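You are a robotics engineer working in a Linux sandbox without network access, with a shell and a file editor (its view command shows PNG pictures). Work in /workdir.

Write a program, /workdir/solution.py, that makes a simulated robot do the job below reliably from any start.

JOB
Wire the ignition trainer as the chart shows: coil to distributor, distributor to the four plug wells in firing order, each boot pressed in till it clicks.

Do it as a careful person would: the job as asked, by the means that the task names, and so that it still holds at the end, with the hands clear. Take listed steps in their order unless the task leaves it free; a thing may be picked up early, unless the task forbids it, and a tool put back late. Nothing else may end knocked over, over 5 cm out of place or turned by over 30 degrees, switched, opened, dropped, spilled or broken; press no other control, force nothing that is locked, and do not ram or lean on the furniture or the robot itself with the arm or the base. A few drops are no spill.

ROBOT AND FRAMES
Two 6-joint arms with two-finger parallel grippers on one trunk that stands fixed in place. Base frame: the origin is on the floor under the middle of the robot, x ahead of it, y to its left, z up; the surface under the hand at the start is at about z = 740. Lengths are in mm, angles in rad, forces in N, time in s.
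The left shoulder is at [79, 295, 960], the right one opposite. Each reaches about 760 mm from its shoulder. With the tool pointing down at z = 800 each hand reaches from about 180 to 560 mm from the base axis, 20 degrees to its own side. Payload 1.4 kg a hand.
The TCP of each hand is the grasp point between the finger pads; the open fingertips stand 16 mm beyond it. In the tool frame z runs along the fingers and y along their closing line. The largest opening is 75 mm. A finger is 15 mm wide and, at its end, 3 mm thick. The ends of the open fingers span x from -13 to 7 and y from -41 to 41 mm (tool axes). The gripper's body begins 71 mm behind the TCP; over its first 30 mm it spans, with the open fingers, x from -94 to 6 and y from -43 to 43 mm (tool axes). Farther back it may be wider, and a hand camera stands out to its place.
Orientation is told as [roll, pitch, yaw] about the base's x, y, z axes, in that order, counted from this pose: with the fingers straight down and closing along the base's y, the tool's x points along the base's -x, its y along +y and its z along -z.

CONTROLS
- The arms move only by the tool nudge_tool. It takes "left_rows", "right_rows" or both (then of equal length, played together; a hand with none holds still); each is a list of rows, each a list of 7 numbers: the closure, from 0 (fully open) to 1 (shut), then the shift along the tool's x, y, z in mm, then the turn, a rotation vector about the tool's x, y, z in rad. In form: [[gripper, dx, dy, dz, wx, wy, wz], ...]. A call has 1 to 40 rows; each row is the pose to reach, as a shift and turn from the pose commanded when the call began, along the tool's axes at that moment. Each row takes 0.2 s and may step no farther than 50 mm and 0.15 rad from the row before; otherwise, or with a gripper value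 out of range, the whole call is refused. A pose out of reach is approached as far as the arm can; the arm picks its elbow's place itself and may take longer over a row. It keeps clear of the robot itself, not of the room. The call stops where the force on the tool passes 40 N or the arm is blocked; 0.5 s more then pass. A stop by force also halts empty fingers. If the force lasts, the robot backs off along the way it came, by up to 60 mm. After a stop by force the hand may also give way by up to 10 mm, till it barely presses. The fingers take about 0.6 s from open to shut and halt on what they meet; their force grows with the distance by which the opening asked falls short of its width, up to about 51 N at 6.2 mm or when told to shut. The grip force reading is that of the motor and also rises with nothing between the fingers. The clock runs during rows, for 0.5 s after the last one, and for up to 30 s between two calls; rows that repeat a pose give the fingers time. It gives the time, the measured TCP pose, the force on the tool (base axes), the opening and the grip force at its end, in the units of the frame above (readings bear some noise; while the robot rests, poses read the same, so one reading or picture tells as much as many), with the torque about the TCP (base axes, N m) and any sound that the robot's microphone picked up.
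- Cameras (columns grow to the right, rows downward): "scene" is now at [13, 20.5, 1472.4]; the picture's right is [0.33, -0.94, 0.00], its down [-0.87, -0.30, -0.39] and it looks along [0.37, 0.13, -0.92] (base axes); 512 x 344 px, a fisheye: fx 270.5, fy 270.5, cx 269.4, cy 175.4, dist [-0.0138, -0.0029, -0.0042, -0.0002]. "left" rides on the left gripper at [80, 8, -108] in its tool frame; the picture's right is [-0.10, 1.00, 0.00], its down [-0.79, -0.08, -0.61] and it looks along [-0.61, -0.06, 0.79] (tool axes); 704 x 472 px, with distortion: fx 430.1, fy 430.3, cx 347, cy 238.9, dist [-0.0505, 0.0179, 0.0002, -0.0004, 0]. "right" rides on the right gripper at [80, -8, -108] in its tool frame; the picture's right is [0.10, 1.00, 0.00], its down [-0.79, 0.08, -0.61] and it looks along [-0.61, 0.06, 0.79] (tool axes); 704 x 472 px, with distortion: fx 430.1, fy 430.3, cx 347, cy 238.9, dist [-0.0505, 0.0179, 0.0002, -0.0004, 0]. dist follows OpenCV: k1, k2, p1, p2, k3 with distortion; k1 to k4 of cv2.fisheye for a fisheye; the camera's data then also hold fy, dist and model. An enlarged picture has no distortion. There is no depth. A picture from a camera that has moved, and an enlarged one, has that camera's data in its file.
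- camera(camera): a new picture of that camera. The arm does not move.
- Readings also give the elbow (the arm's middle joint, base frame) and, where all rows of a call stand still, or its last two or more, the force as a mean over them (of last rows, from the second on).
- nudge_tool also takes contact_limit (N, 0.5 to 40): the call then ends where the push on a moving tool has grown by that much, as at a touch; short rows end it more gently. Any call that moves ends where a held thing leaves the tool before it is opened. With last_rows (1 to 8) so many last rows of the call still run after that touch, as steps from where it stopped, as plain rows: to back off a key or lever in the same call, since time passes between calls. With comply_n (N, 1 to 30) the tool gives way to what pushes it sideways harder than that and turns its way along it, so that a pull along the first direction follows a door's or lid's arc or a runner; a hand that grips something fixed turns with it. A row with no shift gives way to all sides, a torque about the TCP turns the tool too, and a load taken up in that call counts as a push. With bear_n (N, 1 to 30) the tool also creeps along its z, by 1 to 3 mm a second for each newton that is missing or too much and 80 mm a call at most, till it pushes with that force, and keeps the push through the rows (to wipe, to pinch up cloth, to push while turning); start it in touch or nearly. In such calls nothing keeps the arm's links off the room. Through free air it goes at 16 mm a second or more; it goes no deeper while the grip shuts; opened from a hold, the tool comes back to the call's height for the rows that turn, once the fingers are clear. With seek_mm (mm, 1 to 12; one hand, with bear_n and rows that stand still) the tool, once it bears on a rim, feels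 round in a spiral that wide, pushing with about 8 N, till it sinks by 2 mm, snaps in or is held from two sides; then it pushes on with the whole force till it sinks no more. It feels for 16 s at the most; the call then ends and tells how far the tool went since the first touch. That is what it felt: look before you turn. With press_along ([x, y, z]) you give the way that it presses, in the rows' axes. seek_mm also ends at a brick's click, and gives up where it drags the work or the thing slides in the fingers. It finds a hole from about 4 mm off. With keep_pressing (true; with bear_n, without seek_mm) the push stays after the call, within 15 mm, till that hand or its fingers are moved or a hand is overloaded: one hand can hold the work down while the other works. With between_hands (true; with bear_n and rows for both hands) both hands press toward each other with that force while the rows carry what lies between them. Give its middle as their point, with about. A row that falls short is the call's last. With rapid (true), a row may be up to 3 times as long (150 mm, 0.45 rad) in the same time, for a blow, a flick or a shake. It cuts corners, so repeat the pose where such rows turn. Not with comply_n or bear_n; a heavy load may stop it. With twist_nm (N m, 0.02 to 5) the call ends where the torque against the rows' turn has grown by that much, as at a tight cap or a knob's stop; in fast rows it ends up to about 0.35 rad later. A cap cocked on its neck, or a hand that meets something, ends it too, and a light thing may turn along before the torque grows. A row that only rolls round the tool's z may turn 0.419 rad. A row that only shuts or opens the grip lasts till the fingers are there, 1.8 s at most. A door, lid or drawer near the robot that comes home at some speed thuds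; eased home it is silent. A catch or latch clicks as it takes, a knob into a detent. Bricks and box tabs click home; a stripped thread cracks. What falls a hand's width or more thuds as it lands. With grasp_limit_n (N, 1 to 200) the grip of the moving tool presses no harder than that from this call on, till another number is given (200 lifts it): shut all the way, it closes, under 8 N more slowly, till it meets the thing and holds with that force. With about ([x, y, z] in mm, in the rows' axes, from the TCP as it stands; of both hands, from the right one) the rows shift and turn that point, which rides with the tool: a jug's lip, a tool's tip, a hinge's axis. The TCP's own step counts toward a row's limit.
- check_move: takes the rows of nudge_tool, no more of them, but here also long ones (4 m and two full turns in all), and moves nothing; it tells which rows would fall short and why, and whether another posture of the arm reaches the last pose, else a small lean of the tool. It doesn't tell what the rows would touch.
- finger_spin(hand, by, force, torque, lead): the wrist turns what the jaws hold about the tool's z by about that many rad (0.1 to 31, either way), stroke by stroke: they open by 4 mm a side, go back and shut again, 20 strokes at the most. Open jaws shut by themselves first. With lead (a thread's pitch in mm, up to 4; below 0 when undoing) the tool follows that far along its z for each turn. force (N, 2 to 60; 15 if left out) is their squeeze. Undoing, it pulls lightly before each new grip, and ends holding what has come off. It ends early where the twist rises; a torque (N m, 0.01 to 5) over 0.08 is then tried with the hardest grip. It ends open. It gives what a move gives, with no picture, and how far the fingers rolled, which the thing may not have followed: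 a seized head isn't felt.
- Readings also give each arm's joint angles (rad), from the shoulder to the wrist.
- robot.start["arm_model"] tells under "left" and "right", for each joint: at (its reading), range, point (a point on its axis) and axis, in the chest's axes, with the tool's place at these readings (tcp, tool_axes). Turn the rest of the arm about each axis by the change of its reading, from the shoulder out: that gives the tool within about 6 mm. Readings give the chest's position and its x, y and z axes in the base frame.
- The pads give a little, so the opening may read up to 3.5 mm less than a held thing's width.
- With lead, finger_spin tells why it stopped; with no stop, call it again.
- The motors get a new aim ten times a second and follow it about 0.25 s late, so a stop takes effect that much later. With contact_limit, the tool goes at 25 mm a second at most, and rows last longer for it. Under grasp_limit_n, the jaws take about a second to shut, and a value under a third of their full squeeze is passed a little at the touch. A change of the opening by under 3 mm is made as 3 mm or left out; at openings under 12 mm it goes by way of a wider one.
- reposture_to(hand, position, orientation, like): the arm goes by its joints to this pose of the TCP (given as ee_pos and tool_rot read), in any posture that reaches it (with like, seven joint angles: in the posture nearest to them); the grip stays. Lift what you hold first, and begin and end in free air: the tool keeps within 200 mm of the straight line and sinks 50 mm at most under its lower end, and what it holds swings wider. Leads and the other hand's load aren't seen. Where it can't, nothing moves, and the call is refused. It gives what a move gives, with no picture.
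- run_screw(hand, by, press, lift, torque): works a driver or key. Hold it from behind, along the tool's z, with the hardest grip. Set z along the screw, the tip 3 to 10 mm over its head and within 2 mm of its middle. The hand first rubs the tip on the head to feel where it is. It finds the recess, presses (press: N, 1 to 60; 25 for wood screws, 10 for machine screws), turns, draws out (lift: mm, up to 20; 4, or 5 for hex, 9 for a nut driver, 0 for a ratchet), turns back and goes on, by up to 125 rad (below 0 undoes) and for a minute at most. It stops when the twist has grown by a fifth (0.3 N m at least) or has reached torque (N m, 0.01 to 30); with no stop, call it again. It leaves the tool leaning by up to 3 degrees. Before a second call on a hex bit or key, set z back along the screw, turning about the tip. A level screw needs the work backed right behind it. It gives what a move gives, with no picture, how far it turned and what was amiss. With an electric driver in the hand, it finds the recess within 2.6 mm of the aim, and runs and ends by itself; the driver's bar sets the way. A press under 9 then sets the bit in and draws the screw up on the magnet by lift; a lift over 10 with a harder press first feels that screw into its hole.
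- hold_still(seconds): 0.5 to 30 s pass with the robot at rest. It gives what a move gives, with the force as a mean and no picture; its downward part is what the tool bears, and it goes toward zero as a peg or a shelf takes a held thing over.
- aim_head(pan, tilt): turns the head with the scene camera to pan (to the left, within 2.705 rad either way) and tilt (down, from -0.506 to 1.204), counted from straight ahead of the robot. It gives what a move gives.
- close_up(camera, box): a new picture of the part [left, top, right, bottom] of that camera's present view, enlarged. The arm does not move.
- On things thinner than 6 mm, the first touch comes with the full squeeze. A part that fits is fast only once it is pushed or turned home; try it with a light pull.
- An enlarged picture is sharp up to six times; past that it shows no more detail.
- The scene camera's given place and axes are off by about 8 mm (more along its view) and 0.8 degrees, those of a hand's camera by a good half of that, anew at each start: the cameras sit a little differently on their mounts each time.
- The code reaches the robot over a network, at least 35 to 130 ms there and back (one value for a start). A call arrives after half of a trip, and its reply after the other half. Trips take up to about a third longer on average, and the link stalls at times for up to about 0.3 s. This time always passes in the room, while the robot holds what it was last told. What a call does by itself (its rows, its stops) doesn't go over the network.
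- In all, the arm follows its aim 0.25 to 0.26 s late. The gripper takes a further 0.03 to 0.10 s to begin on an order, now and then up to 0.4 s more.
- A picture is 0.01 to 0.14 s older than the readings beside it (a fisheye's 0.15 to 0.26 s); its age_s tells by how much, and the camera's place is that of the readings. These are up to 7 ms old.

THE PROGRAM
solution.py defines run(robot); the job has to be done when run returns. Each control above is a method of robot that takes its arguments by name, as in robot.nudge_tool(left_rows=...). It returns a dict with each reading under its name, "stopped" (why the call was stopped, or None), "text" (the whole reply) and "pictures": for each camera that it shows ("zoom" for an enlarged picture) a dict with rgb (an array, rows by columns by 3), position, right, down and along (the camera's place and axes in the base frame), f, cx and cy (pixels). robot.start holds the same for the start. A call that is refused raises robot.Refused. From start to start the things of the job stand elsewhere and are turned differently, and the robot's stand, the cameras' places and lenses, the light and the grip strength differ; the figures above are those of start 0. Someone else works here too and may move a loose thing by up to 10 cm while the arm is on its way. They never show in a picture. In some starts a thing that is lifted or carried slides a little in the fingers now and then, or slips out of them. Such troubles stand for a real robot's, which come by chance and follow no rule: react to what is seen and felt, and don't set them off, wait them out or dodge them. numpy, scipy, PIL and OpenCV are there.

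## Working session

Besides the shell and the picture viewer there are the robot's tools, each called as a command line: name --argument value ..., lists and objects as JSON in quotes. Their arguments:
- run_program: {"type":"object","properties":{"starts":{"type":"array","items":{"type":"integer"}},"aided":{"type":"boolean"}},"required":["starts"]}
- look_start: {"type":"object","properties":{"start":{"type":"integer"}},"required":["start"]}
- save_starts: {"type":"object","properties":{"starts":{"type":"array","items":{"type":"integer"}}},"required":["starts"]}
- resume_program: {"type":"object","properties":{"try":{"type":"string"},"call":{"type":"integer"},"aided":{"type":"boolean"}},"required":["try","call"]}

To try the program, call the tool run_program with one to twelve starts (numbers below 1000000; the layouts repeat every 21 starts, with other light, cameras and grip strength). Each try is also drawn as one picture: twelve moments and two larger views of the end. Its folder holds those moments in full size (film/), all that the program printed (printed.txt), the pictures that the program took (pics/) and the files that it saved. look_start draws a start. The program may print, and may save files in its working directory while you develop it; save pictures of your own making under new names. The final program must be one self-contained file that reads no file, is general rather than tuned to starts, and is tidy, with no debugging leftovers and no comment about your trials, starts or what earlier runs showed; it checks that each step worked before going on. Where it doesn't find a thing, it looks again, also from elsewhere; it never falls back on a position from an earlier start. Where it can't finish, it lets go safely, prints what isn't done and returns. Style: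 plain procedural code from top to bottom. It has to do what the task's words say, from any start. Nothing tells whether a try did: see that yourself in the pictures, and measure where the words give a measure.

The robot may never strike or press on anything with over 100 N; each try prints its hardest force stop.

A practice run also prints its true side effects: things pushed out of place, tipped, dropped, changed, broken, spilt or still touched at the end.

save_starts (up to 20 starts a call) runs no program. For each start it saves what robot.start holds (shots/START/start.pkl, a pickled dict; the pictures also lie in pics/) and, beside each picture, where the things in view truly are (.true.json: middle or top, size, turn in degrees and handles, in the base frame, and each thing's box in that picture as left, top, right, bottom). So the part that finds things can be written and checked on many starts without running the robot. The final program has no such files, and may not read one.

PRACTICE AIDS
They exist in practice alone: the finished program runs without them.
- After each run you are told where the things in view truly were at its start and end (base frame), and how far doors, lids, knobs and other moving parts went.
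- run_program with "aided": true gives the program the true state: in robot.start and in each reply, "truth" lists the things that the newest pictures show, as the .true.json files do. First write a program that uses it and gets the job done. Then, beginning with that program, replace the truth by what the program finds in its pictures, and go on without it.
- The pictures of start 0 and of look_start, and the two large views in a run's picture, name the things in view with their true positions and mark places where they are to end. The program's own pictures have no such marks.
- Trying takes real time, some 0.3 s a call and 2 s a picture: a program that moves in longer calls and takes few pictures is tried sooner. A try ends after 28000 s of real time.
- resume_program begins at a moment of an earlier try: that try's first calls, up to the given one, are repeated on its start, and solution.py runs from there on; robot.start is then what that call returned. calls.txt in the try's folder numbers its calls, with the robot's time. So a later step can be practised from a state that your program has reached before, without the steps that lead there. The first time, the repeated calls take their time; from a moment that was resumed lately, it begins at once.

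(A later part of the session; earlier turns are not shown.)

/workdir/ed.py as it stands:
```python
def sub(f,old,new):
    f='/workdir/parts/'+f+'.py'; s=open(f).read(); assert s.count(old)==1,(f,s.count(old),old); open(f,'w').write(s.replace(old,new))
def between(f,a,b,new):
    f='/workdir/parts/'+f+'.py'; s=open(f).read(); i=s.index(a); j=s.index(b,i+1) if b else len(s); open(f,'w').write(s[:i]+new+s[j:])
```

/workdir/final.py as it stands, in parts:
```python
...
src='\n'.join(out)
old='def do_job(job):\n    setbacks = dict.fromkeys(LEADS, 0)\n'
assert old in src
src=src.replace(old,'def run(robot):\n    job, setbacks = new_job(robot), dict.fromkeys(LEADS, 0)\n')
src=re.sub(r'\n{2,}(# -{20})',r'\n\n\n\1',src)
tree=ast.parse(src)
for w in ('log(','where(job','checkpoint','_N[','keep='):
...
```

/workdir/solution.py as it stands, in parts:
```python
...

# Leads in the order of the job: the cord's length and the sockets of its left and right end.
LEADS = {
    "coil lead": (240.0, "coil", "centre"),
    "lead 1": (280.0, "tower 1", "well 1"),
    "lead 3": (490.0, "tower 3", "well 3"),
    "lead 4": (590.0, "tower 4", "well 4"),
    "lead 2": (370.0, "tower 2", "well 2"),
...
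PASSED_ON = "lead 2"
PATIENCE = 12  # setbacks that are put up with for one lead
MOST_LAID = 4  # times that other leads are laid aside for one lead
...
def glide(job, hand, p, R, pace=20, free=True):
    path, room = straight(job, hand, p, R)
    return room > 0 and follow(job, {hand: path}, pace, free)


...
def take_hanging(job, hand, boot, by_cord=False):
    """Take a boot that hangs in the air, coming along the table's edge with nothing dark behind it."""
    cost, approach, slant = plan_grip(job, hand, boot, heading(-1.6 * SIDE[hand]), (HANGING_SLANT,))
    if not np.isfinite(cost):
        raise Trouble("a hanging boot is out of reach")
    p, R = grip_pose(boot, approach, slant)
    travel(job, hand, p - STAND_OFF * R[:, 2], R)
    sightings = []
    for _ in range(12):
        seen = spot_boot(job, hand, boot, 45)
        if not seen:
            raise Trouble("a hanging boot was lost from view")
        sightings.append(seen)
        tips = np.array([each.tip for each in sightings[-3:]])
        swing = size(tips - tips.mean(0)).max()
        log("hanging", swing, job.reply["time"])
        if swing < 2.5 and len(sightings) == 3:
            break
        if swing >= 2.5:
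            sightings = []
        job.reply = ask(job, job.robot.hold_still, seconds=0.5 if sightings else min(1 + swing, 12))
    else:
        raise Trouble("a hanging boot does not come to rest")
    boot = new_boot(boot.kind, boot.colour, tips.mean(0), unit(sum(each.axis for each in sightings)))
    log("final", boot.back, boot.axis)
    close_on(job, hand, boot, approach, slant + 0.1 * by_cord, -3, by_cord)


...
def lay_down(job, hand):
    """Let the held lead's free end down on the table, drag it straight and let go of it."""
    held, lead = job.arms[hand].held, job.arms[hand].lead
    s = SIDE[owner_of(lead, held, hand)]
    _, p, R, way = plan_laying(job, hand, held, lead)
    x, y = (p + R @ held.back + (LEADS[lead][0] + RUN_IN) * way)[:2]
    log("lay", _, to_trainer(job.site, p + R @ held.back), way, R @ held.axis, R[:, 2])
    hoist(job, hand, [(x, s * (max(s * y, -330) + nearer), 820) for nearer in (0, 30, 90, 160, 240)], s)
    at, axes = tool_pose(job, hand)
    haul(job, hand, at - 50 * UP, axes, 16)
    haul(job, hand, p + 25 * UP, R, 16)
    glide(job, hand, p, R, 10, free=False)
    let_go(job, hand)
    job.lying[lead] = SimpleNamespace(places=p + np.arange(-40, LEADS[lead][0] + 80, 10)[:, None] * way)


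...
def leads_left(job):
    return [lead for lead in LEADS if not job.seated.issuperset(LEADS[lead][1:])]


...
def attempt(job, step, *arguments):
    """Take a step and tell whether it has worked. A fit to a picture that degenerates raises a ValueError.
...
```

```bash
cd /workdir && python - <<'E'
from ed import *
sub('60_take','glide(job, hand, p, R, 10, free=False)\n    let_go','glide(job, hand, p, R, 5, free=False)\n    let_go')
sub('60_take','''    for _ in range(12):
        seen = spot_boot''','''    for tolerance in np.linspace(2.3, 4.5, 12):
        seen = spot_boot''')
sub('60_take','''        if swing < 2.5 and len(sightings) == 3:
            break
        if swing >= 2.5:
            sightings = []
''','''        if swing > tolerance:
            sightings = []
        elif len(sightings) == 3:
            break
''')
sub('10_base','PATIENCE = 12  # setbacks that are put up with for one lead','PATIENCE = 100  # steps that are spent on one lead at most; one that fails counts fivefold')
sub('80_job','''    setbacks = dict.fromkeys(LEADS, 0)
    while leads_left(job) and max(setbacks.values()) <= PATIENCE:
        lead = leads_left(job)[0]
        setbacks[lead] += not attempt(job, next_step)
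''','''    effort = dict.fromkeys(LEADS, 0)
    while leads_left(job) and max(effort.values()) < PATIENCE:
        lead = leads_left(job)[0]
        effort[lead] += 1 if attempt(job, next_step) else 5
''')
sub('10_base','''# Leads in the order of the job: the cord's length and the sockets of its left and right end.''','''# The chart's leads in firing order: the cord's length and the sockets of its left and right end.''')
s=open('/workdir/final.py').read().replace("setbacks","effort"); open('/workdir/final.py','w').write(s)
E
python final.py && python -m py_compile solution.py && sed -n 1,52p solution.py && tail -95 solution.py && grep -n -i "start\b\|trial\|debug\|run \|open(\|pickle\|truth" solution.py | cut -c1-150
```

```text
2072 lines
"""Wire the ignition trainer: coil to distributor, then the plug leads in firing order.

Lengths are in mm and angles in rad. "World" is the base frame as the scene camera sees the
trainer in it. Each arm's readings are tied to the world by an error model that every picture
of its hand camera refines.
"""
import itertools
from functools import partial
from types import SimpleNamespace

import cv2
import numpy as np
from scipy import ndimage
from scipy.sparse import coo_matrix
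from scipy.sparse.csgraph import dijkstra
from scipy.spatial import cKDTree

SIDE = {"left": 1, "right": -1}
OTHER = {"left": "right", "right": "left"}
X, Y, UP = np.eye(3)
TABLE = 740.0

# The trainer in its own frame: origin under the distributor's middle, x away from the robot.
SOCKETS = {
    "coil": (0, 104, 842), "centre": (0, 0, 848),
    "tower 1": (-25, -25, 834), "tower 3": (-25, 25, 834),
    "tower 4": (25, 25, 834), "tower 2": (25, -25, 834),
    "well 1": (0, -126, 800), "well 2": (0, -214, 800),
    "well 3": (0, -302, 800), "well 4": (0, -390, 800),
}
PLATE = (-72.0, 72.0, -459.7, 153.7, 746.0)  # near, far, right, left, top

# Boots: length and radius of the nose, and whole length without the strain relief.
BOOTS = {"short": (13.0, 4.0, 43.0), "long": (20.0, 5.5, 64.0)}
BOOT_RADIUS = 9.0

# The chart's leads in firing order: the cord's length and the sockets of its left and right end.
LEADS = {
    "coil lead": (240.0, "coil", "centre"),
    "lead 1": (280.0, "tower 1", "well 1"),
    "lead 3": (490.0, "tower 3", "well 3"),
    "lead 4": (590.0, "tower 4", "well 4"),
    "lead 2": (370.0, "tower 2", "well 2"),
}
# The last tower can only be got at from the right, so the left hand passes this lead's end on.
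PASSED_ON = "lead 2"
PATIENCE = 100  # steps that are spent on one lead at most; one that fails counts fivefold
MOST_LAID = 4  # times that other leads are laid aside for one lead


# ---------------------------------------------------------------- geometry

    aside = [hand for hand in holders if not job.arms[hand].sound]
    if not holders and len(empty) == 2:
        take_first_end(job, lead)
    elif not holders:
        unplug(job, lead, *job.seated.intersection(sockets.values()))
    elif aside:
        lay_aside(job, max(aside, key=lambda hand: job.arms[hand].lead != lead))
    elif len(holders) < len(empty):
        take_other_end(job, lead, holders[0])
    elif len(holders) == 2 and len(empty) == 2:
        wire(job, dict(zip(("right", "left"), empty)))
    elif lead == PASSED_ON and "left" in holders:
        pass_on(job)
    else:
        wire(job, {holders[0]: empty[0]})


def prepare(job):
    """Find the trainer, and calibrate the arms on it."""
    for hand in SIDE:
        park(job, hand)
    look_anew(job)
    for hand in SIDE:
        if not job.arms[hand].calibration:
            calibrate(job, hand)
            park(job, hand)


def free_fingers(job, hand):
    """Open a hand that has lost its boot and draw it back, since it may have shut on the cord."""
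    arm = job.arms[hand]
    if arm.closure == 1 and not arm.held:
        let_go(job, hand, 40, 23 if arm.socket else 40)


def next_step(job):
    """Prepare, or else go on with the wiring; after the last boot, look at them all."""
    if not all(arm.calibration for arm in job.arms.values()):
        prepare(job)
    for hand in SIDE:
        free_fingers(job, hand)
        withdraw(job, hand)
    if "pop" in job.heard:
        check_sockets(job)
    advance(job)
    if not leads_left(job):
        clear_hands(job)
        check_sockets(job)


def attempt(job, step, *arguments):
    """Take a step and tell whether it has worked. A fit to a picture that degenerates raises a ValueError.

    If the robot's body was in the way, the next attempt gives it a wider berth."""
    job.cramped = False
    try:
        step(job, *arguments)
    except (Trouble, ValueError, job.robot.Refused) as trouble:
        print(f"Setback: {trouble}.")
        job.berth = job.berth + 7 if job.cramped else 0.0
        return False
    job.berth = 0.0
    return True


def put_down(job, hand):
    """Bring what the hand holds to the table, unless the other hand holds it too."""
    arm, other = job.arms[hand], job.arms[OTHER[hand]]
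    withdraw(job, hand)
    if job.seated.intersection(LEADS[arm.lead][1:]):
        p, R = tool_pose(job, hand)
        travel(job, hand, np.array([job.site.origin[0] - 170, p[1], TABLE + 70]), R)
    elif not (other.held and other.lead == arm.lead):
        lay_down(job, hand)


def clear_hands(job):
    """Empty the hands, the lower one first, and take them out of the way."""
    for hand in sorted(SIDE, key=lambda hand: tool_pose(job, hand)[0][2]):
        for step in (put_down, let_go):
            if job.arms[hand].held:
                attempt(job, step, hand)
        attempt(job, free_fingers, hand)
        if job.arms[hand].socket:
            attempt(job, withdraw, hand)
        attempt(job, park, hand)


def run(robot):
    job, effort = new_job(robot), dict.fromkeys(LEADS, 0)
    while leads_left(job) and max(effort.values()) < PATIENCE:
        lead = leads_left(job)[0]
        effort[lead] += 1 if attempt(job, next_step) else 5
    clear_hands(job)
    print(f"Not done: {', '.join(leads_left(job))}." if leads_left(job) else "All five leads are plugged in.")
342:def adjust(views_of, prior, cov, start=None, reaches=(8, 5, 3, 2, 2), noise=0.6):
344:    x = np.array(prior if start is None else start, float)
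435:    start = search(views_of, errors[13:], cov[13:, 13:])[0]
436:    values, spread, fit = adjust(views_of, errors[13:], cov[13:, 13:], start, (5, 3, 2))
461:    for start in [search(views_of, np.zeros(6), S, seed=seed)[0] for seed in range(tries)]:
462:        edges = edges_for(cam["position"] + start[:3])
463:        fits.append(adjust(views_of, np.zeros(6), S, start, (6, 4, 2.5, 2), 0.8))
582:    start = search(views_of, prior, np.diag([*doubt, 3, 3, 8, 0.005, 0.005, 0.005]) ** 2)[0]
583:    values, _, fit = adjust(views_of, prior, np.diag([*4 * doubt, 5, 5, 8, 0.008, 0.008, 0.008]) ** 2, start)
698:        start = search(views_of, np.r_[0, 0, 0, pitch, 0, 0], cov * np.diag([1, 1, 1, 0.1, 1, 1]), 3000)[0]
699:        values = adjust(views_of, np.zeros(6), cov, start, (6, 4, 3, 2), 0.7)[0]
857:def straight(job, hand, p, R, start=None):
859:    p0, R0 = start or tool_pose(job, hand)
936:    start, (goal, room) = posture(job, hand), reach(job, hand, p, R)
939:    s, stops = SIDE[hand], [start, goal]
1086:    return SimpleNamespace(robot=robot, reply=robot.start, arms={hand: new_arm(robot.start, hand) for hand in SIDE},
1177:            dips = [8 + np.where(runs == run + 1, shade[8:-8], 1).argmin() for run in range(count)]
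```

```bash
cd /workdir && python - <<'E'
from ed import *
sub('80_job','Prepare, or else go on with the wiring; after the last boot, look at them all.','Prepare if need be and go on with the wiring; after the last boot, look at them all.')
E
python final.py && python -m py_compile solution.py && cp solution.py final_v1.py && md5sum solution.py
```

```text
2072 lines
bd056833c8935120e14779652af0a426  solution.py
```

run_program --starts '[1000,1001,1002,1003,1004,1005,1006,1007,1008,1009,1010,1011]'

```text
start 1000: the program ran to its end; ended at 967 s after 582 calls; force stops 2, the hardest at 40 N; side effects: none; picture: runs/061_start1000/film.png
truly, at the start (base frame, mm): blue coil lead middle [401.0, 202.0, 745.0]; short boot middle [412.0, 349.0, 749.0], turned -4.0 degrees; short boot middle [389.0, 55.0, 749.0], turned 175.0 degrees; shortest red lead middle [368.0, -246.0, 745.0]; short boot middle [380.0, -79.0, 749.0], turned -2.0 degrees; long boot middle [354.0, -423.0, 749.0], turned -6.0 degrees; short red lead middle [348.0, -79.0, 745.0]; short boot middle [353.0, 133.0, 749.0], turned 171.0 degrees; long boot middle [324.0, -301.0, 749.0], turned -8.0 degrees; long red lead middle [316.0, -11.0, 744.0]; short boot middle [336.0, 261.0, 749.0], turned -2.0 degrees; long boot middle [295.0, -293.0, 749.0], turned 175.0 degrees; longest red lead middle [266.0, -46.0, 744.0]; short boot middle [250.0, 276.0, 749.0], turned 83.0 degrees; long boot middle [283.0, -379.0, 749.0], turned 3.0 degrees; wiring chart middle [701.0, -130.0, 873.0], turned -94.0 degrees
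truly, at the end (base frame, mm): blue coil lead middle [505.0, 126.0, 934.0]; short boot middle [495.0, 177.0, 851.0], turned -28.0 degrees; short boot middle [496.0, 73.0, 857.0], turned -169.0 degrees; shortest red lead middle [499.0, 6.0, 921.0]; short boot middle [470.0, 49.0, 843.0], turned -2.0 degrees; long boot middle [495.0, -53.0, 812.0], turned -130.0 degrees; short red lead middle [502.0, -52.0, 939.0]; short boot middle [520.0, 48.0, 843.0], turned 13.0 degrees; long boot middle [495.0, -141.0, 812.0], turned -149.0 degrees; long red lead middle [494.0, -66.0, 953.0]; short boot middle [470.0, 97.0, 843.0], turned 71.0 degrees; long boot middle [495.0, -229.0, 812.0], turned -157.0 degrees; longest red lead middle [483.0, -102.0, 958.0]; long boot middle [495.0, -317.0, 812.0], turned 88.0 degrees; thermostat carton middle [325.0, 585.0, 754.0], turned -84.0 degrees; brown kit box left front ear middle [295.0, 749.0, 741.0], turned to -0.0 degrees (shut 90.0, open 0.0)
truly, parts that move: brown kit box left side turns from 90 (shut) to 0 (open) degrees: 0 at the start, 0 to 0 on the way, 0 at the end; brown kit box left front ear turns from 90 (shut) to 0 (open) degrees: -0 at the start, -0 to -0 on the way, -0 at the end
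Setback: the left hand holds its boot badly.
All five leads are plugged in.

start 1001: the program ran to its end; ended at 1468 s after 739 calls; force stops 0; side effects: none; picture: runs/061_start1001/film.png
truly, at the start (base frame, mm): blue coil lead middle [442.0, 176.0, 745.0]; short boot middle [462.0, 322.0, 749.0], turned -7.0 degrees; short boot middle [422.0, 29.0, 749.0], turned 172.0 degrees; shortest red lead middle [405.0, -303.0, 747.0]; short boot middle [416.0, -135.0, 749.0], turned -5.0 degrees; long boot middle [385.0, -480.0, 749.0], turned 176.0 degrees; short red lead middle [360.0, -109.0, 750.0]; short boot middle [388.0, 99.0, 749.0], turned -2.0 degrees; long boot middle [274.0, -311.0, 749.0], turned 152.0 degrees; long red lead middle [365.0, 35.0, 744.0]; short boot middle [372.0, 308.0, 749.0], turned 0.0 degrees; long boot middle [358.0, -248.0, 749.0], turned 178.0 degrees; longest red lead middle [321.0, -119.0, 744.0]; short boot middle [300.0, 203.0, 749.0], turned 172.0 degrees; long boot middle [342.0, -451.0, 749.0], turned 4.0 degrees
truly, at the end (base frame, mm): blue coil lead middle [408.0, -49.0, 751.0]; short boot middle [435.0, -185.0, 749.0], turned 166.0 degrees; short boot middle [329.0, 74.0, 750.0], turned 45.0 degrees; shortest red lead middle [405.0, -303.0, 747.0]; short boot middle [416.0, -135.0, 749.0], turned -5.0 degrees; long boot middle [385.0, -480.0, 749.0], turned 176.0 degrees; short red lead middle [361.0, -109.0, 749.0]; short boot middle [388.0, 99.0, 750.0], turned 0.0 degrees; long boot middle [274.0, -312.0, 749.0], turned 152.0 degrees; long red lead middle [365.0, 35.0, 744.0]; short boot middle [372.0, 308.0, 749.0], turned 2.0 degrees; long boot middle [358.0, -248.0, 749.0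], turned 178.0 degrees; longest red lead middle [321.0, -119.0, 744.0]; short boot middle [300.0, 203.0, 749.0], turned 171.0 degrees; long boot middle [342.0, -451.0, 749.0], turned 7.0 degrees; thermostat carton middle [375.0, 585.0, 754.0], turned -84.0 degrees
Setback: a boot does not go into coil.
Setback: a boot does not go into coil.
Setback: the left hand has to take its boot anew.
Setback: the left hand has missed a boot.
Setback: the left hand has missed a boot.
Setback: the left hand has missed a boot.
Setback: the left hand has missed a boot.
Setback: the left hand has missed a boot.
Setback: the left hand has missed a boot.
Setback: the left hand has missed a boot.
Setback: the left hand has missed a boot.
Setback: the left hand has missed a boot.
Setback: the left hand has missed a boot.
Setback: the left hand has missed a boot.
Setback: the left hand has missed a boot.
Setback: the left hand has missed a boot.
Setback: the left hand has missed a boot.
Setback: the left hand has missed a boot.
Setback: the left hand has missed a boot.
Setback: the left hand has missed a boot.
Not done: coil lead, lead 1, lead 3, lead 4, lead 2.

start 1002: the program ran to its end; ended at 913 s after 533 calls; force stops 0; side effects: none; picture: runs/061_start1002/film.png
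truly, at the start (base frame, mm): blue coil lead middle [382.0, 250.0, 745.0]; short boot middle [370.0, 397.0, 749.0], turned 6.0 degrees; short boot middle [394.0, 103.0, 749.0], turned -176.0 degrees; shortest red lead middle [373.0, -185.0, 745.0]; short boot middle [385.0, -18.0, 749.0], turned -1.0 degrees; long boot middle [362.0, -363.0, 749.0], turned 176.0 degrees; short red lead middle [352.0, 106.0, 745.0]; short boot middle [354.0, 318.0, 749.0], turned -3.0 degrees; long boot middle [364.0, -116.0, 749.0], turned -175.0 degrees; long red lead middle [329.0, 1.0, 744.0]; short boot middle [321.0, 274.0, 749.0], turned 2.0 degrees; long boot middle [340.0, -281.0, 749.0], turned -179.0 degrees; longest red lead middle [276.0, -29.0, 744.0]; short boot middle [268.0, 293.0, 749.0], turned 102.0 degrees; long boot middle [284.0, -362.0, 749.0], turned 1.0 degrees
truly, at the end (base frame, mm): blue coil lead middle [504.0, 226.0, 934.0]; short boot middle [496.0, 173.0, 857.0], turned 30.0 degrees; short boot middle [495.0, 277.0, 851.0], turned 135.0 degrees; shortest red lead middle [491.0, 102.0, 924.0]; short boot middle [470.0, 149.0, 843.0], turned -2.0 degrees; long boot middle [495.0, 47.0, 812.0], turned -129.0 degrees; short red lead middle [495.0, 47.0, 937.0]; short boot middle [520.0, 148.0, 843.0], turned 4.0 degrees; long boot middle [495.0, -41.0, 812.0], turned -145.0 degrees; long red lead middle [492.0, 29.0, 953.0]; short boot middle [470.0, 198.0, 843.0], turned -26.0 degrees; long boot middle [495.0, -129.0, 812.0], turned 122.0 degrees; longest red lead middle [481.0, -3.0, 957.0]; long boot middle [495.0, -217.0, 812.0], turned 101.0 degrees; thermostat carton middle [325.0, 685.0, 754.0], turned -84.0 degrees; oil seal carton middle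 [425.0, 682.0, 749.0], turned -95.0 degrees
All five leads are plugged in.

start 1003: the program ran to its end; ended at 929 s after 548 calls; force stops 0; side effects: none; picture: runs/061_start1003/film.png
truly, at the start (base frame, mm): blue coil lead middle [322.0, 243.0, 745.0]; short boot middle [312.0, 391.0, 749.0], turned 4.0 degrees; short boot middle [332.0, 96.0, 749.0], turned -176.0 degrees; shortest red lead middle [323.0, -194.0, 745.0]; short boot middle [330.0, -27.0, 749.0], turned -1.0 degrees; long boot middle [318.0, -372.0, 749.0], turned 178.0 degrees; short red lead middle [306.0, -2.0, 745.0]; short boot middle [308.0, 210.0, 749.0], turned 7.0 degrees; long boot middle [304.0, -226.0, 749.0], turned 4.0 degrees; long red lead middle [250.0, -95.0, 744.0]; short boot middle [246.0, 177.0, 749.0], turned 3.0 degrees; long boot middle [254.0, -378.0, 749.0], turned -179.0 degrees; longest red lead middle [204.0, -35.0, 744.0]; short boot middle [199.0, 288.0, 749.0], turned 101.0 degrees; long boot middle [208.0, -368.0, 749.0], turned 1.0 degrees
truly, at the end (base frame, mm): blue coil lead middle [456.0, 181.0, 935.0]; short boot middle [445.0, 227.0, 851.0], turned -31.0 degrees; short boot middle [446.0, 123.0, 858.0], turned -160.0 degrees; shortest red lead middle [450.0, 56.0, 921.0]; short boot middle [420.0, 99.0, 843.0], turned -2.0 degrees; long boot middle [446.0, -3.0, 812.0], turned -128.0 degrees; short red lead middle [450.0, 0.0, 939.0]; short boot middle [470.0, 98.0, 843.0], turned 1.0 degrees; long boot middle [445.0, -91.0, 812.0], turned -137.0 degrees; long red lead middle [440.0, -18.0, 953.0]; short boot middle [421.0, 148.0, 843.0], turned -28.0 degrees; long boot middle [445.0, -178.0, 812.0], turned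 124.0 degrees; longest red lead middle [437.0, -53.0, 962.0]; long boot middle [445.0, -267.0, 812.0], turned -165.0 degrees; thermostat carton middle [275.0, 635.0, 754.0], turned -84.0 degrees; oil seal carton middle [375.0, 632.0, 749.0], turned -95.0 degrees
All five leads are plugged in.

start 1004: the program ran to its end; ended at 918 s after 551 calls; force stops 0; side effects: none; picture: runs/061_start1004/film.png
truly, at the start (base frame, mm): blue coil lead middle [322.0, 277.0, 745.0]; short boot middle [308.0, 424.0, 749.0], turned 3.0 degrees; short boot middle [343.0, 132.0, 749.0], turned -169.0 degrees; shortest red lead middle [338.0, -180.0, 745.0]; short boot middle [323.0, -13.0, 749.0], turned 7.0 degrees; long boot middle [356.0, -357.0, 749.0], turned -174.0 degrees; short red lead middle [301.0, 6.0, 746.0]; short boot middle [284.0, 217.0, 753.0], turned -180.0 degrees; long boot middle [308.0, -217.0, 749.0], turned 0.0 degrees; long red lead middle [265.0, 94.0, 746.0]; short boot middle [268.0, 366.0, 749.0], turned 2.0 degrees; long boot middle [246.0, -188.0, 750.0], turned -142.0 degrees; longest red lead middle [244.0, -6.0, 744.0]; short boot middle [207.0, 315.0, 749.0], turned 6.0 degrees; long boot middle [288.0, -336.0, 749.0], turned 8.0 degrees
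truly, at the end (base frame, mm): blue coil lead middle [456.0, 228.0, 934.0]; short boot middle [446.0, 173.0, 857.0], turned 43.0 degrees; short boot middle [445.0, 278.0, 851.0], turned 125.0 degrees; shortest red lead middle [451.0, 106.0, 920.0]; short boot middle [420.0, 149.0, 843.0], turned -3.0 degrees; long boot middle [445.0, 47.0, 812.0], turned -128.0 degrees; short red lead middle [451.0, 50.0, 939.0]; short boot middle [470.0, 148.0, 843.0], turned 3.0 degrees; long boot middle [445.0, -41.0, 812.0], turned -143.0 degrees; long red lead middle [441.0, 32.0, 953.0]; short boot middle [421.0, 198.0, 843.0], turned -7.0 degrees; long boot middle [445.0, -128.0, 812.0], turned 116.0 degrees; longest red lead middle [435.0, -1.0, 962.0]; short boot middle [469.0, 198.0, 843.0], turned 64.0 degrees; long boot middle [445.0, -216.0, 812.0], turned -147.0 degrees; thermostat carton middle [275.0, 685.0, 754.0], turned -84.0 degrees
All five leads are plugged in.

start 1005: the program ran to its end; ended at 867 s after 523 calls; force stops 0; side effects: none; picture: runs/061_start1005/film.png
truly, at the start (base frame, mm): blue coil lead middle [447.0, 285.0, 745.0]; short boot middle [454.0, 432.0, 749.0], turned -2.0 degrees; short boot middle [440.0, 137.0, 749.0], turned 177.0 degrees; shortest red lead middle [408.0, -165.0, 745.0]; short boot middle [418.0, 2.0, 749.0], turned -1.0 degrees; long boot middle [395.0, -342.0, 749.0], turned 174.0 degrees; short red lead middle [387.0, -7.0, 745.0]; short boot middle [388.0, 206.0, 749.0], turned 172.0 degrees; long boot middle [377.0, -230.0, 749.0], turned -3.0 degrees; long red lead middle [351.0, 26.0, 744.0]; short boot middle [345.0, 299.0, 749.0], turned 4.0 degrees; long boot middle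 [357.0, -257.0, 749.0], turned -179.0 degrees; longest red lead middle [309.0, 58.0, 744.0]; short boot middle [314.0, 380.0, 749.0], turned 139.0 degrees; long boot middle [303.0, -275.0, 749.0], turned -1.0 degrees
truly, at the end (base frame, mm): blue coil lead middle [555.0, 226.0, 934.0]; short boot middle [545.0, 277.0, 851.0], turned -25.0 degrees; short boot middle [545.0, 173.0, 857.0], turned -159.0 degrees; shortest red lead middle [550.0, 104.0, 921.0]; short boot middle [520.0, 149.0, 843.0], turned 7.0 degrees; long boot middle [545.0, 47.0, 812.0], turned -135.0 degrees; short red lead middle [550.0, 50.0, 939.0]; short boot middle [570.0, 148.0, 842.0], turned 4.0 degrees; long boot middle [545.0, -41.0, 812.0], turned -141.0 degrees; long red lead middle [538.0, 29.0, 953.0]; short boot middle [520.0, 198.0, 843.0], turned -38.0 degrees; long boot middle [545.0, -129.0, 812.0], turned 129.0 degrees; longest red lead middle [533.0, -5.0, 958.0]; long boot middle [545.0, -217.0, 812.0], turned 92.0 degrees; thermostat carton middle [375.0, 685.0, 754.0], turned -84.0 degrees; oil seal carton middle [475.0, 682.0, 749.0], turned -95.0 degrees
All five leads are plugged in.

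start 1006: the program ran to its end; ended at 2242 s after 1138 calls; force stops 3, the hardest at 45 N; side effects: none; picture: runs/061_start1006/film.png
truly, at the start (base frame, mm): blue coil lead middle [406.0, 299.0, 745.0]; short boot middle [435.0, 444.0, 749.0], turned -11.0 degrees; short boot middle [376.0, 155.0, 749.0], turned 168.0 degrees; shortest red lead middle [369.0, -198.0, 746.0]; short boot middle [383.0, -31.0, 749.0], turned 174.0 degrees; long boot middle [366.0, -376.0, 749.0], turned -2.0 degrees; short red lead middle [363.0, 29.0, 751.0]; short boot middle [349.0, 239.0, 749.0], turned 179.0 degrees; long boot middle [423.0, -184.0, 755.0], turned 13.0 degrees; long red lead middle [306.0, 2.0, 744.0]; short boot middle [290.0, 273.0, 749.0], turned 13.0 degrees; long boot middle [263.0, -274.0, 749.0], turned -19.0 degrees; longest red lead middle [262.0, 88.0, 744.0]; short boot middle [274.0, 410.0, 749.0], turned 60.0 degrees; long boot middle [249.0, -245.0, 749.0], turned 177.0 degrees
truly, at the end (base frame, mm): blue coil lead middle [504.0, 227.0, 934.0]; short boot middle [495.0, 173.0, 857.0], turned 25.0 degrees; short boot middle [495.0, 278.0, 851.0], turned 139.0 degrees; shortest red lead middle [486.0, 96.0, 924.0]; short boot middle [469.0, 148.0, 843.0], turned 0.0 degrees; long boot middle [495.0, 47.0, 812.0], turned -130.0 degrees; short red lead middle [380.0, -38.0, 748.0]; short boot middle [295.0, 127.0, 750.0], turned -114.0 degrees; long boot middle [343.0, -248.0, 749.0], turned -25.0 degrees; long red lead middle [478.0, 26.0, 951.0]; short boot middle [470.0, 197.0, 843.0], turned -20.0 degrees; long boot middle [495.0, -129.0, 813.0], turned 120.0 degrees; longest red lead middle [489.0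, -6.0, 961.0]; long boot middle [495.0, -216.0, 812.0], turned 88.0 degrees; thermostat carton middle [325.0, 685.0, 754.0], turned -84.0 degrees; oil seal carton middle [425.0, 682.0, 749.0], turned -95.0 degrees
Setback: a boot has slipped out of the right hand.
Setback: the left arm was stopped on its way.
Setback: a boot has slipped out of the right hand.
Setback: the left hand has missed a boot.
Setback: the left arm was stopped on its way.
Setback: a boot has slipped out of the right hand.
Setback: the left hand has missed a boot.
Setback: the left hand has missed a boot.
Setback: a boot has slipped out of the left hand.
Setback: the left hand has missed a boot.
Setback: the left hand has missed a boot.
Setback: the left hand has missed a boot.
Setback: a hanging boot does not come to rest.
Setback: the left hand has missed a boot.
Setback: the left hand has missed a boot.
Setback: the left hand has missed a boot.
Setback: the left hand has missed a boot.
Setback: the left hand has missed a boot.
Not done: lead 2.

start 1007: the program ran to its end; ended at 921 s after 570 calls; force stops 0; side effects: none; picture: runs/061_start1007/film.png
truly, at the start (base frame, mm): blue coil lead middle [363.0, 262.0, 745.0]; short boot middle [383.0, 408.0, 749.0], turned -7.0 degrees; short boot middle [343.0, 116.0, 749.0], turned 172.0 degrees; shortest red lead middle [338.0, -262.0, 745.0]; short boot middle [327.0, -95.0, 749.0], turned -3.0 degrees; long boot middle [386.0, -431.0, 749.0], turned -157.0 degrees; short red lead middle [297.0, -25.0, 745.0]; short boot middle [297.0, 188.0, 749.0], turned 179.0 degrees; long boot middle [298.0, -248.0, 749.0], turned -1.0 degrees; long red lead middle [272.0, -44.0, 746.0]; short boot middle [221.0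, 222.0, 750.0], turned -54.0 degrees; long boot middle [286.0, -326.0, 749.0], turned -180.0 degrees; longest red lead middle [245.0, 34.0, 744.0]; short boot middle [301.0, 351.0, 749.0], turned 168.0 degrees; long boot middle [227.0, -296.0, 749.0], turned -177.0 degrees; wiring chart middle [682.0, -144.0, 873.0], turned -102.0 degrees
truly, at the end (base frame, mm): blue coil lead middle [455.0, 176.0, 934.0]; short boot middle [445.0, 227.0, 851.0], turned -41.0 degrees; short boot middle [446.0, 123.0, 857.0], turned -149.0 degrees; shortest red lead middle [442.0, 53.0, 923.0]; short boot middle [420.0, 99.0, 843.0], turned 13.0 degrees; long boot middle [446.0, -3.0, 812.0], turned -143.0 degrees; short red lead middle [445.0, -3.0, 938.0]; short boot middle [470.0, 98.0, 843.0], turned 10.0 degrees; long boot middle [445.0, -91.0, 812.0], turned -150.0 degrees; long red lead middle [454.0, -20.0, 951.0]; short boot middle [421.0, 148.0, 843.0], turned -35.0 degrees; long boot middle [445.0, -179.0, 812.0], turned 129.0 degrees; longest red lead middle [431.0, -54.0, 957.0]; long boot middle [445.0, -266.0, 812.0], turned 84.0 degrees; thermostat carton middle [275.0, 635.0, 754.0], turned -84.0 degrees; oil seal carton middle [375.0, 632.0, 749.0], turned -95.0 degrees
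All five leads are plugged in.

start 1008: the program ran to its end; ended at 954 s after 537 calls; force stops 0; side effects: none; picture: runs/061_start1008/film.png
truly, at the start (base frame, mm): blue coil lead middle [303.0, 210.0, 745.0]; short boot middle [275.0, 355.0, 749.0], turned 11.0 degrees; short boot middle [331.0, 65.0, 749.0], turned -170.0 degrees; shortest red lead middle [343.0, -200.0, 745.0]; short boot middle [338.0, -33.0, 749.0], turned 3.0 degrees; long boot middle [350.0, -378.0, 749.0], turned -178.0 degrees; short red lead middle [272.0, 0.0, 747.0]; short boot middle [201.0, 198.0, 749.0], turned 13.0 degrees; long boot middle [299.0, -220.0, 749.0], turned -180.0 degrees; long red lead middle [251.0, -10.0, 744.0]; short boot middle [246.0, 263.0, 749.0], turned 2.0 degrees; long boot middle [255.0, -293.0, 749.0], turned -179.0 degrees; longest red lead middle [216.0, 82.0, 744.0]; short boot middle [220.0, 405.0, 749.0], turned 145.0 degrees; long boot middle [212.0, -251.0, 749.0], turned -1.0 degrees; wiring chart middle [676.0, 24.0, 873.0], turned -102.0 degrees
truly, at the end (base frame, mm): blue coil lead middle [456.0, 226.0, 934.0]; short boot middle [445.0, 277.0, 851.0], turned -27.0 degrees; short boot middle [445.0, 173.0, 857.0], turned -171.0 degrees; shortest red lead middle [450.0, 106.0, 920.0]; short boot middle [420.0, 149.0, 843.0], turned 7.0 degrees; long boot middle [445.0, 47.0, 812.0], turned -128.0 degrees; short red lead middle [450.0, 52.0, 939.0]; short boot middle [470.0, 148.0, 843.0], turned 9.0 degrees; long boot middle [445.0, -41.0, 812.0], turned -143.0 degrees; long red lead middle [433.0, 36.0, 953.0]; short boot middle [420.0, 198.0, 843.0], turned 69.0 degrees; long boot middle [445.0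, -129.0, 812.0], turned -141.0 degrees; longest red lead middle [435.0, -5.0, 959.0]; short boot middle [470.0, 198.0, 843.0], turned -35.0 degrees; long boot middle [445.0, -217.0, 812.0], turned 75.0 degrees; thermostat carton middle [275.0, 685.0, 754.0], turned -84.0 degrees
truly, parts that move: brown kit box left front ear turns from 90 (shut) to 0 (open) degrees: -0 at the start, -0 to -0 on the way, -0 at the end
All five leads are plugged in.

start 1009: the program ran to its end; ended at 983 s after 585 calls; force stops 0; side effects: none; picture: runs/061_start1009/film.png
truly, at the start (base frame, mm): blue coil lead middle [386.0, 318.0, 745.0]; short boot middle [382.0, 466.0, 749.0], turned 2.0 degrees; short boot middle [390.0, 171.0, 749.0], turned -179.0 degrees; shortest red lead middle [375.0, -79.0, 745.0]; short boot middle [368.0, 88.0, 749.0], turned 4.0 degrees; long boot middle [384.0, -257.0, 749.0], turned -177.0 degrees; short red lead middle [342.0, 118.0, 745.0]; short boot middle [346.0, 330.0, 749.0], turned 5.0 degrees; long boot middle [337.0, -105.0, 749.0], turned 152.0 degrees; long red lead middle [308.0, 80.0, 744.0]; short boot middle [308.0, 353.0, 749.0], turned 2.0 degrees; long boot middle [308.0, -203.0, 749.0], turned 180.0 degrees; longest red lead middle [261.0, 176.0, 744.0]; short boot middle [273.0, 498.0, 749.0], turned 98.0 degrees; long boot middle [248.0, -157.0, 749.0], turned -2.0 degrees
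truly, at the end (base frame, mm): blue coil lead middle [507.0, 278.0, 934.0]; short boot middle [496.0, 223.0, 857.0], turned 33.0 degrees; short boot middle [495.0, 328.0, 851.0], turned 128.0 degrees; shortest red lead middle [501.0, 152.0, 921.0]; short boot middle [470.0, 199.0, 843.0], turned -31.0 degrees; long boot middle [495.0, 97.0, 812.0], turned -172.0 degrees; short red lead middle [499.0, 101.0, 939.0]; short boot middle [520.0, 198.0, 843.0], turned 18.0 degrees; long boot middle [495.0, 9.0, 812.0], turned -149.0 degrees; long red lead middle [490.0, 81.0, 954.0]; short boot middle [471.0, 248.0, 843.0], turned -42.0 degrees; long boot middle [495.0, -79.0, 812.0], turned 144.0 degrees; longest red lead middle [485.0, 46.0, 962.0]; short boot middle [519.0, 248.0, 843.0], turned 73.0 degrees; long boot middle [495.0, -167.0, 812.0], turned -151.0 degrees; thermostat carton middle [325.0, 735.0, 754.0], turned -84.0 degrees
All five leads are plugged in.

start 1010: the program ran to its end; ended at 987 s after 564 calls; force stops 0; side effects: none; picture: runs/061_start1010/film.png
truly, at the start (base frame, mm): blue coil lead middle [322.0, 165.0, 745.0]; short boot middle [302.0, 311.0, 749.0], turned -172.0 degrees; short boot middle [341.0, 19.0, 749.0], turned 8.0 degrees; shortest red lead middle [348.0, -313.0, 745.0]; short boot middle [328.0, -147.0, 749.0], turned 8.0 degrees; long boot middle [370.0, -490.0, 749.0], turned -173.0 degrees; short red lead middle [267.0, -119.0, 748.0]; short boot middle [208.0, 84.0, 750.0], turned -72.0 degrees; long boot middle [297.0, -340.0, 749.0], turned -180.0 degrees; long red lead middle [264.0, -98.0, 744.0]; short boot middle [302.0, 171.0, 749.0], turned -14.0 degrees; long boot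 middle [276.0, -379.0, 749.0], turned -173.0 degrees; longest red lead middle [237.0, -156.0, 744.0]; short boot middle [224.0, 166.0, 749.0], turned 19.0 degrees; long boot middle [254.0, -489.0, 749.0], turned 5.0 degrees; wiring chart middle [683.0, -44.0, 873.0], turned -90.0 degrees
truly, at the end (base frame, mm): blue coil lead middle [454.0, 126.0, 935.0]; short boot middle [445.0, 177.0, 851.0], turned -48.0 degrees; short boot middle [446.0, 73.0, 857.0], turned -150.0 degrees; shortest red lead middle [450.0, 5.0, 921.0]; short boot middle [420.0, 49.0, 843.0], turned -13.0 degrees; long boot middle [445.0, -53.0, 812.0], turned -125.0 degrees; short red lead middle [448.0, -47.0, 939.0]; short boot middle [470.0, 48.0, 843.0], turned -1.0 degrees; long boot middle [445.0, -141.0, 812.0], turned -149.0 degrees; long red lead middle [454.0, -71.0, 952.0]; short boot middle [421.0, 98.0, 843.0], turned -39.0 degrees; long boot middle [445.0, -229.0, 812.0], turned 127.0 degrees; longest red lead middle [427.0, -105.0, 956.0]; long boot middle [445.0, -317.0, 812.0], turned 77.0 degrees; thermostat carton middle [275.0, 585.0, 754.0], turned -84.0 degrees; brown kit box left front ear middle [245.0, 749.0, 741.0], turned to -0.0 degrees (shut 90.0, open 0.0)
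truly, parts that move: brown kit box left front ear turns from 90 (shut) to 0 (open) degrees: -0 at the start, -0 to -0 on the way, -0 at the end
All five leads are plugged in.

start 1011: the program ran to its end; ended at 883 s after 509 calls; force stops 0; side effects: none; picture: runs/061_start1011/film.png
truly, at the start (base frame, mm): blue coil lead middle [365.0, 195.0, 745.0]; short boot middle [351.0, 342.0, 749.0], turned 6.0 degrees; short boot middle [378.0, 48.0, 749.0], turned -175.0 degrees; shortest red lead middle [403.0, -184.0, 745.0]; short boot middle [392.0, -17.0, 749.0], turned 5.0 degrees; long boot middle [416.0, -362.0, 749.0], turned -176.0 degrees; short red lead middle [344.0, 27.0, 745.0]; short boot middle [338.0, 239.0, 749.0], turned 9.0 degrees; long boot middle [350.0, -196.0, 749.0], turned 6.0 degrees; long red lead middle [310.0, 29.0, 744.0]; short boot middle [312.0, 301.0, 749.0], turned 1.0 degrees; long boot middle [307.0, -254.0, 749.0], turned 179.0 degrees; longest red lead middle [263.0, 129.0, 744.0]; short boot middle [278.0, 451.0, 749.0], turned 97.0 degrees; long boot middle [247.0, -204.0, 749.0], turned -3.0 degrees
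truly, at the end (base frame, mm): blue coil lead middle [505.0, 226.0, 934.0]; short boot middle [495.0, 277.0, 851.0], turned -27.0 degrees; short boot middle [496.0, 173.0, 857.0], turned -158.0 degrees; shortest red lead middle [499.0, 104.0, 921.0]; short boot middle [470.0, 149.0, 843.0], turned -21.0 degrees; long boot middle [495.0, 47.0, 812.0], turned -111.0 degrees; short red lead middle [499.0, 51.0, 938.0]; short boot middle [520.0, 148.0, 842.0], turned 14.0 degrees; long boot middle [495.0, -41.0, 812.0], turned -149.0 degrees; long red lead middle [492.0, 30.0, 954.0]; short boot middle [471.0, 198.0, 843.0], turned -47.0 degrees; long boot middle [495.0, -129.0, 812.0], turned 142.0 degrees; longest red lead middle [481.0, -4.0, 957.0]; long boot middle [495.0, -217.0, 812.0], turned 77.0 degrees; thermostat carton middle [325.0, 685.0, 754.0], turned -84.0 degrees; oil seal carton middle [425.0, 682.0, 749.0], turned -95.0 degrees
All five leads are plugged in.
```

```bash
cd /workdir && md5sum solution.py final_v1.py && wc -l parts/* && ls runs | tail -20 && cat runs/061_start1001/printed.txt | head -60
```

```text
bd056833c8935120e14779652af0a426  solution.py
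bd056833c8935120e14779652af0a426  final_v1.py
   168 parts/10_base.py
   194 parts/20_cams.py
   106 parts/25_hand.py
   116 parts/30_trainer.py
   120 parts/35_boots.py
   316 parts/40_motion.py
    73 parts/50_setup.py
   176 parts/55_look.py
   306 parts/60_take.py
   250 parts/70_plug.py
   278 parts/80_job.py
  2103 total
059_start223
060_start224
060_start225
060_start226
060_start227
060_start228
060_start229
060_start230
061_start1000
061_start1001
061_start1002
061_start1003
061_start1004
061_start1005
061_start1006
061_start1007
061_start1008
061_start1009
061_start1010
061_start1011
Setback: a boot does not go into coil.
Setback: a boot does not go into coil.
Setback: the left hand has to take its boot anew.
Setback: the left hand has missed a boot.
Setback: the left hand has missed a boot.
Setback: the left hand has missed a boot.
Setback: the left hand has missed a boot.
Setback: the left hand has missed a boot.
Setback: the left hand has missed a boot.
Setback: the left hand has missed a boot.
Setback: the left hand has missed a boot.
Setback: the left hand has missed a boot.
Setback: the left hand has missed a boot.
Setback: the left hand has missed a boot.
Setback: the left hand has missed a boot.
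Setback: the left hand has missed a boot.
Setback: the left hand has missed a boot.
Setback: the left hand has missed a boot.
Setback: the left hand has missed a boot.
Setback: the left hand has missed a boot.
Not done: coil lead, lead 1, lead 3, lead 4, lead 2.
```

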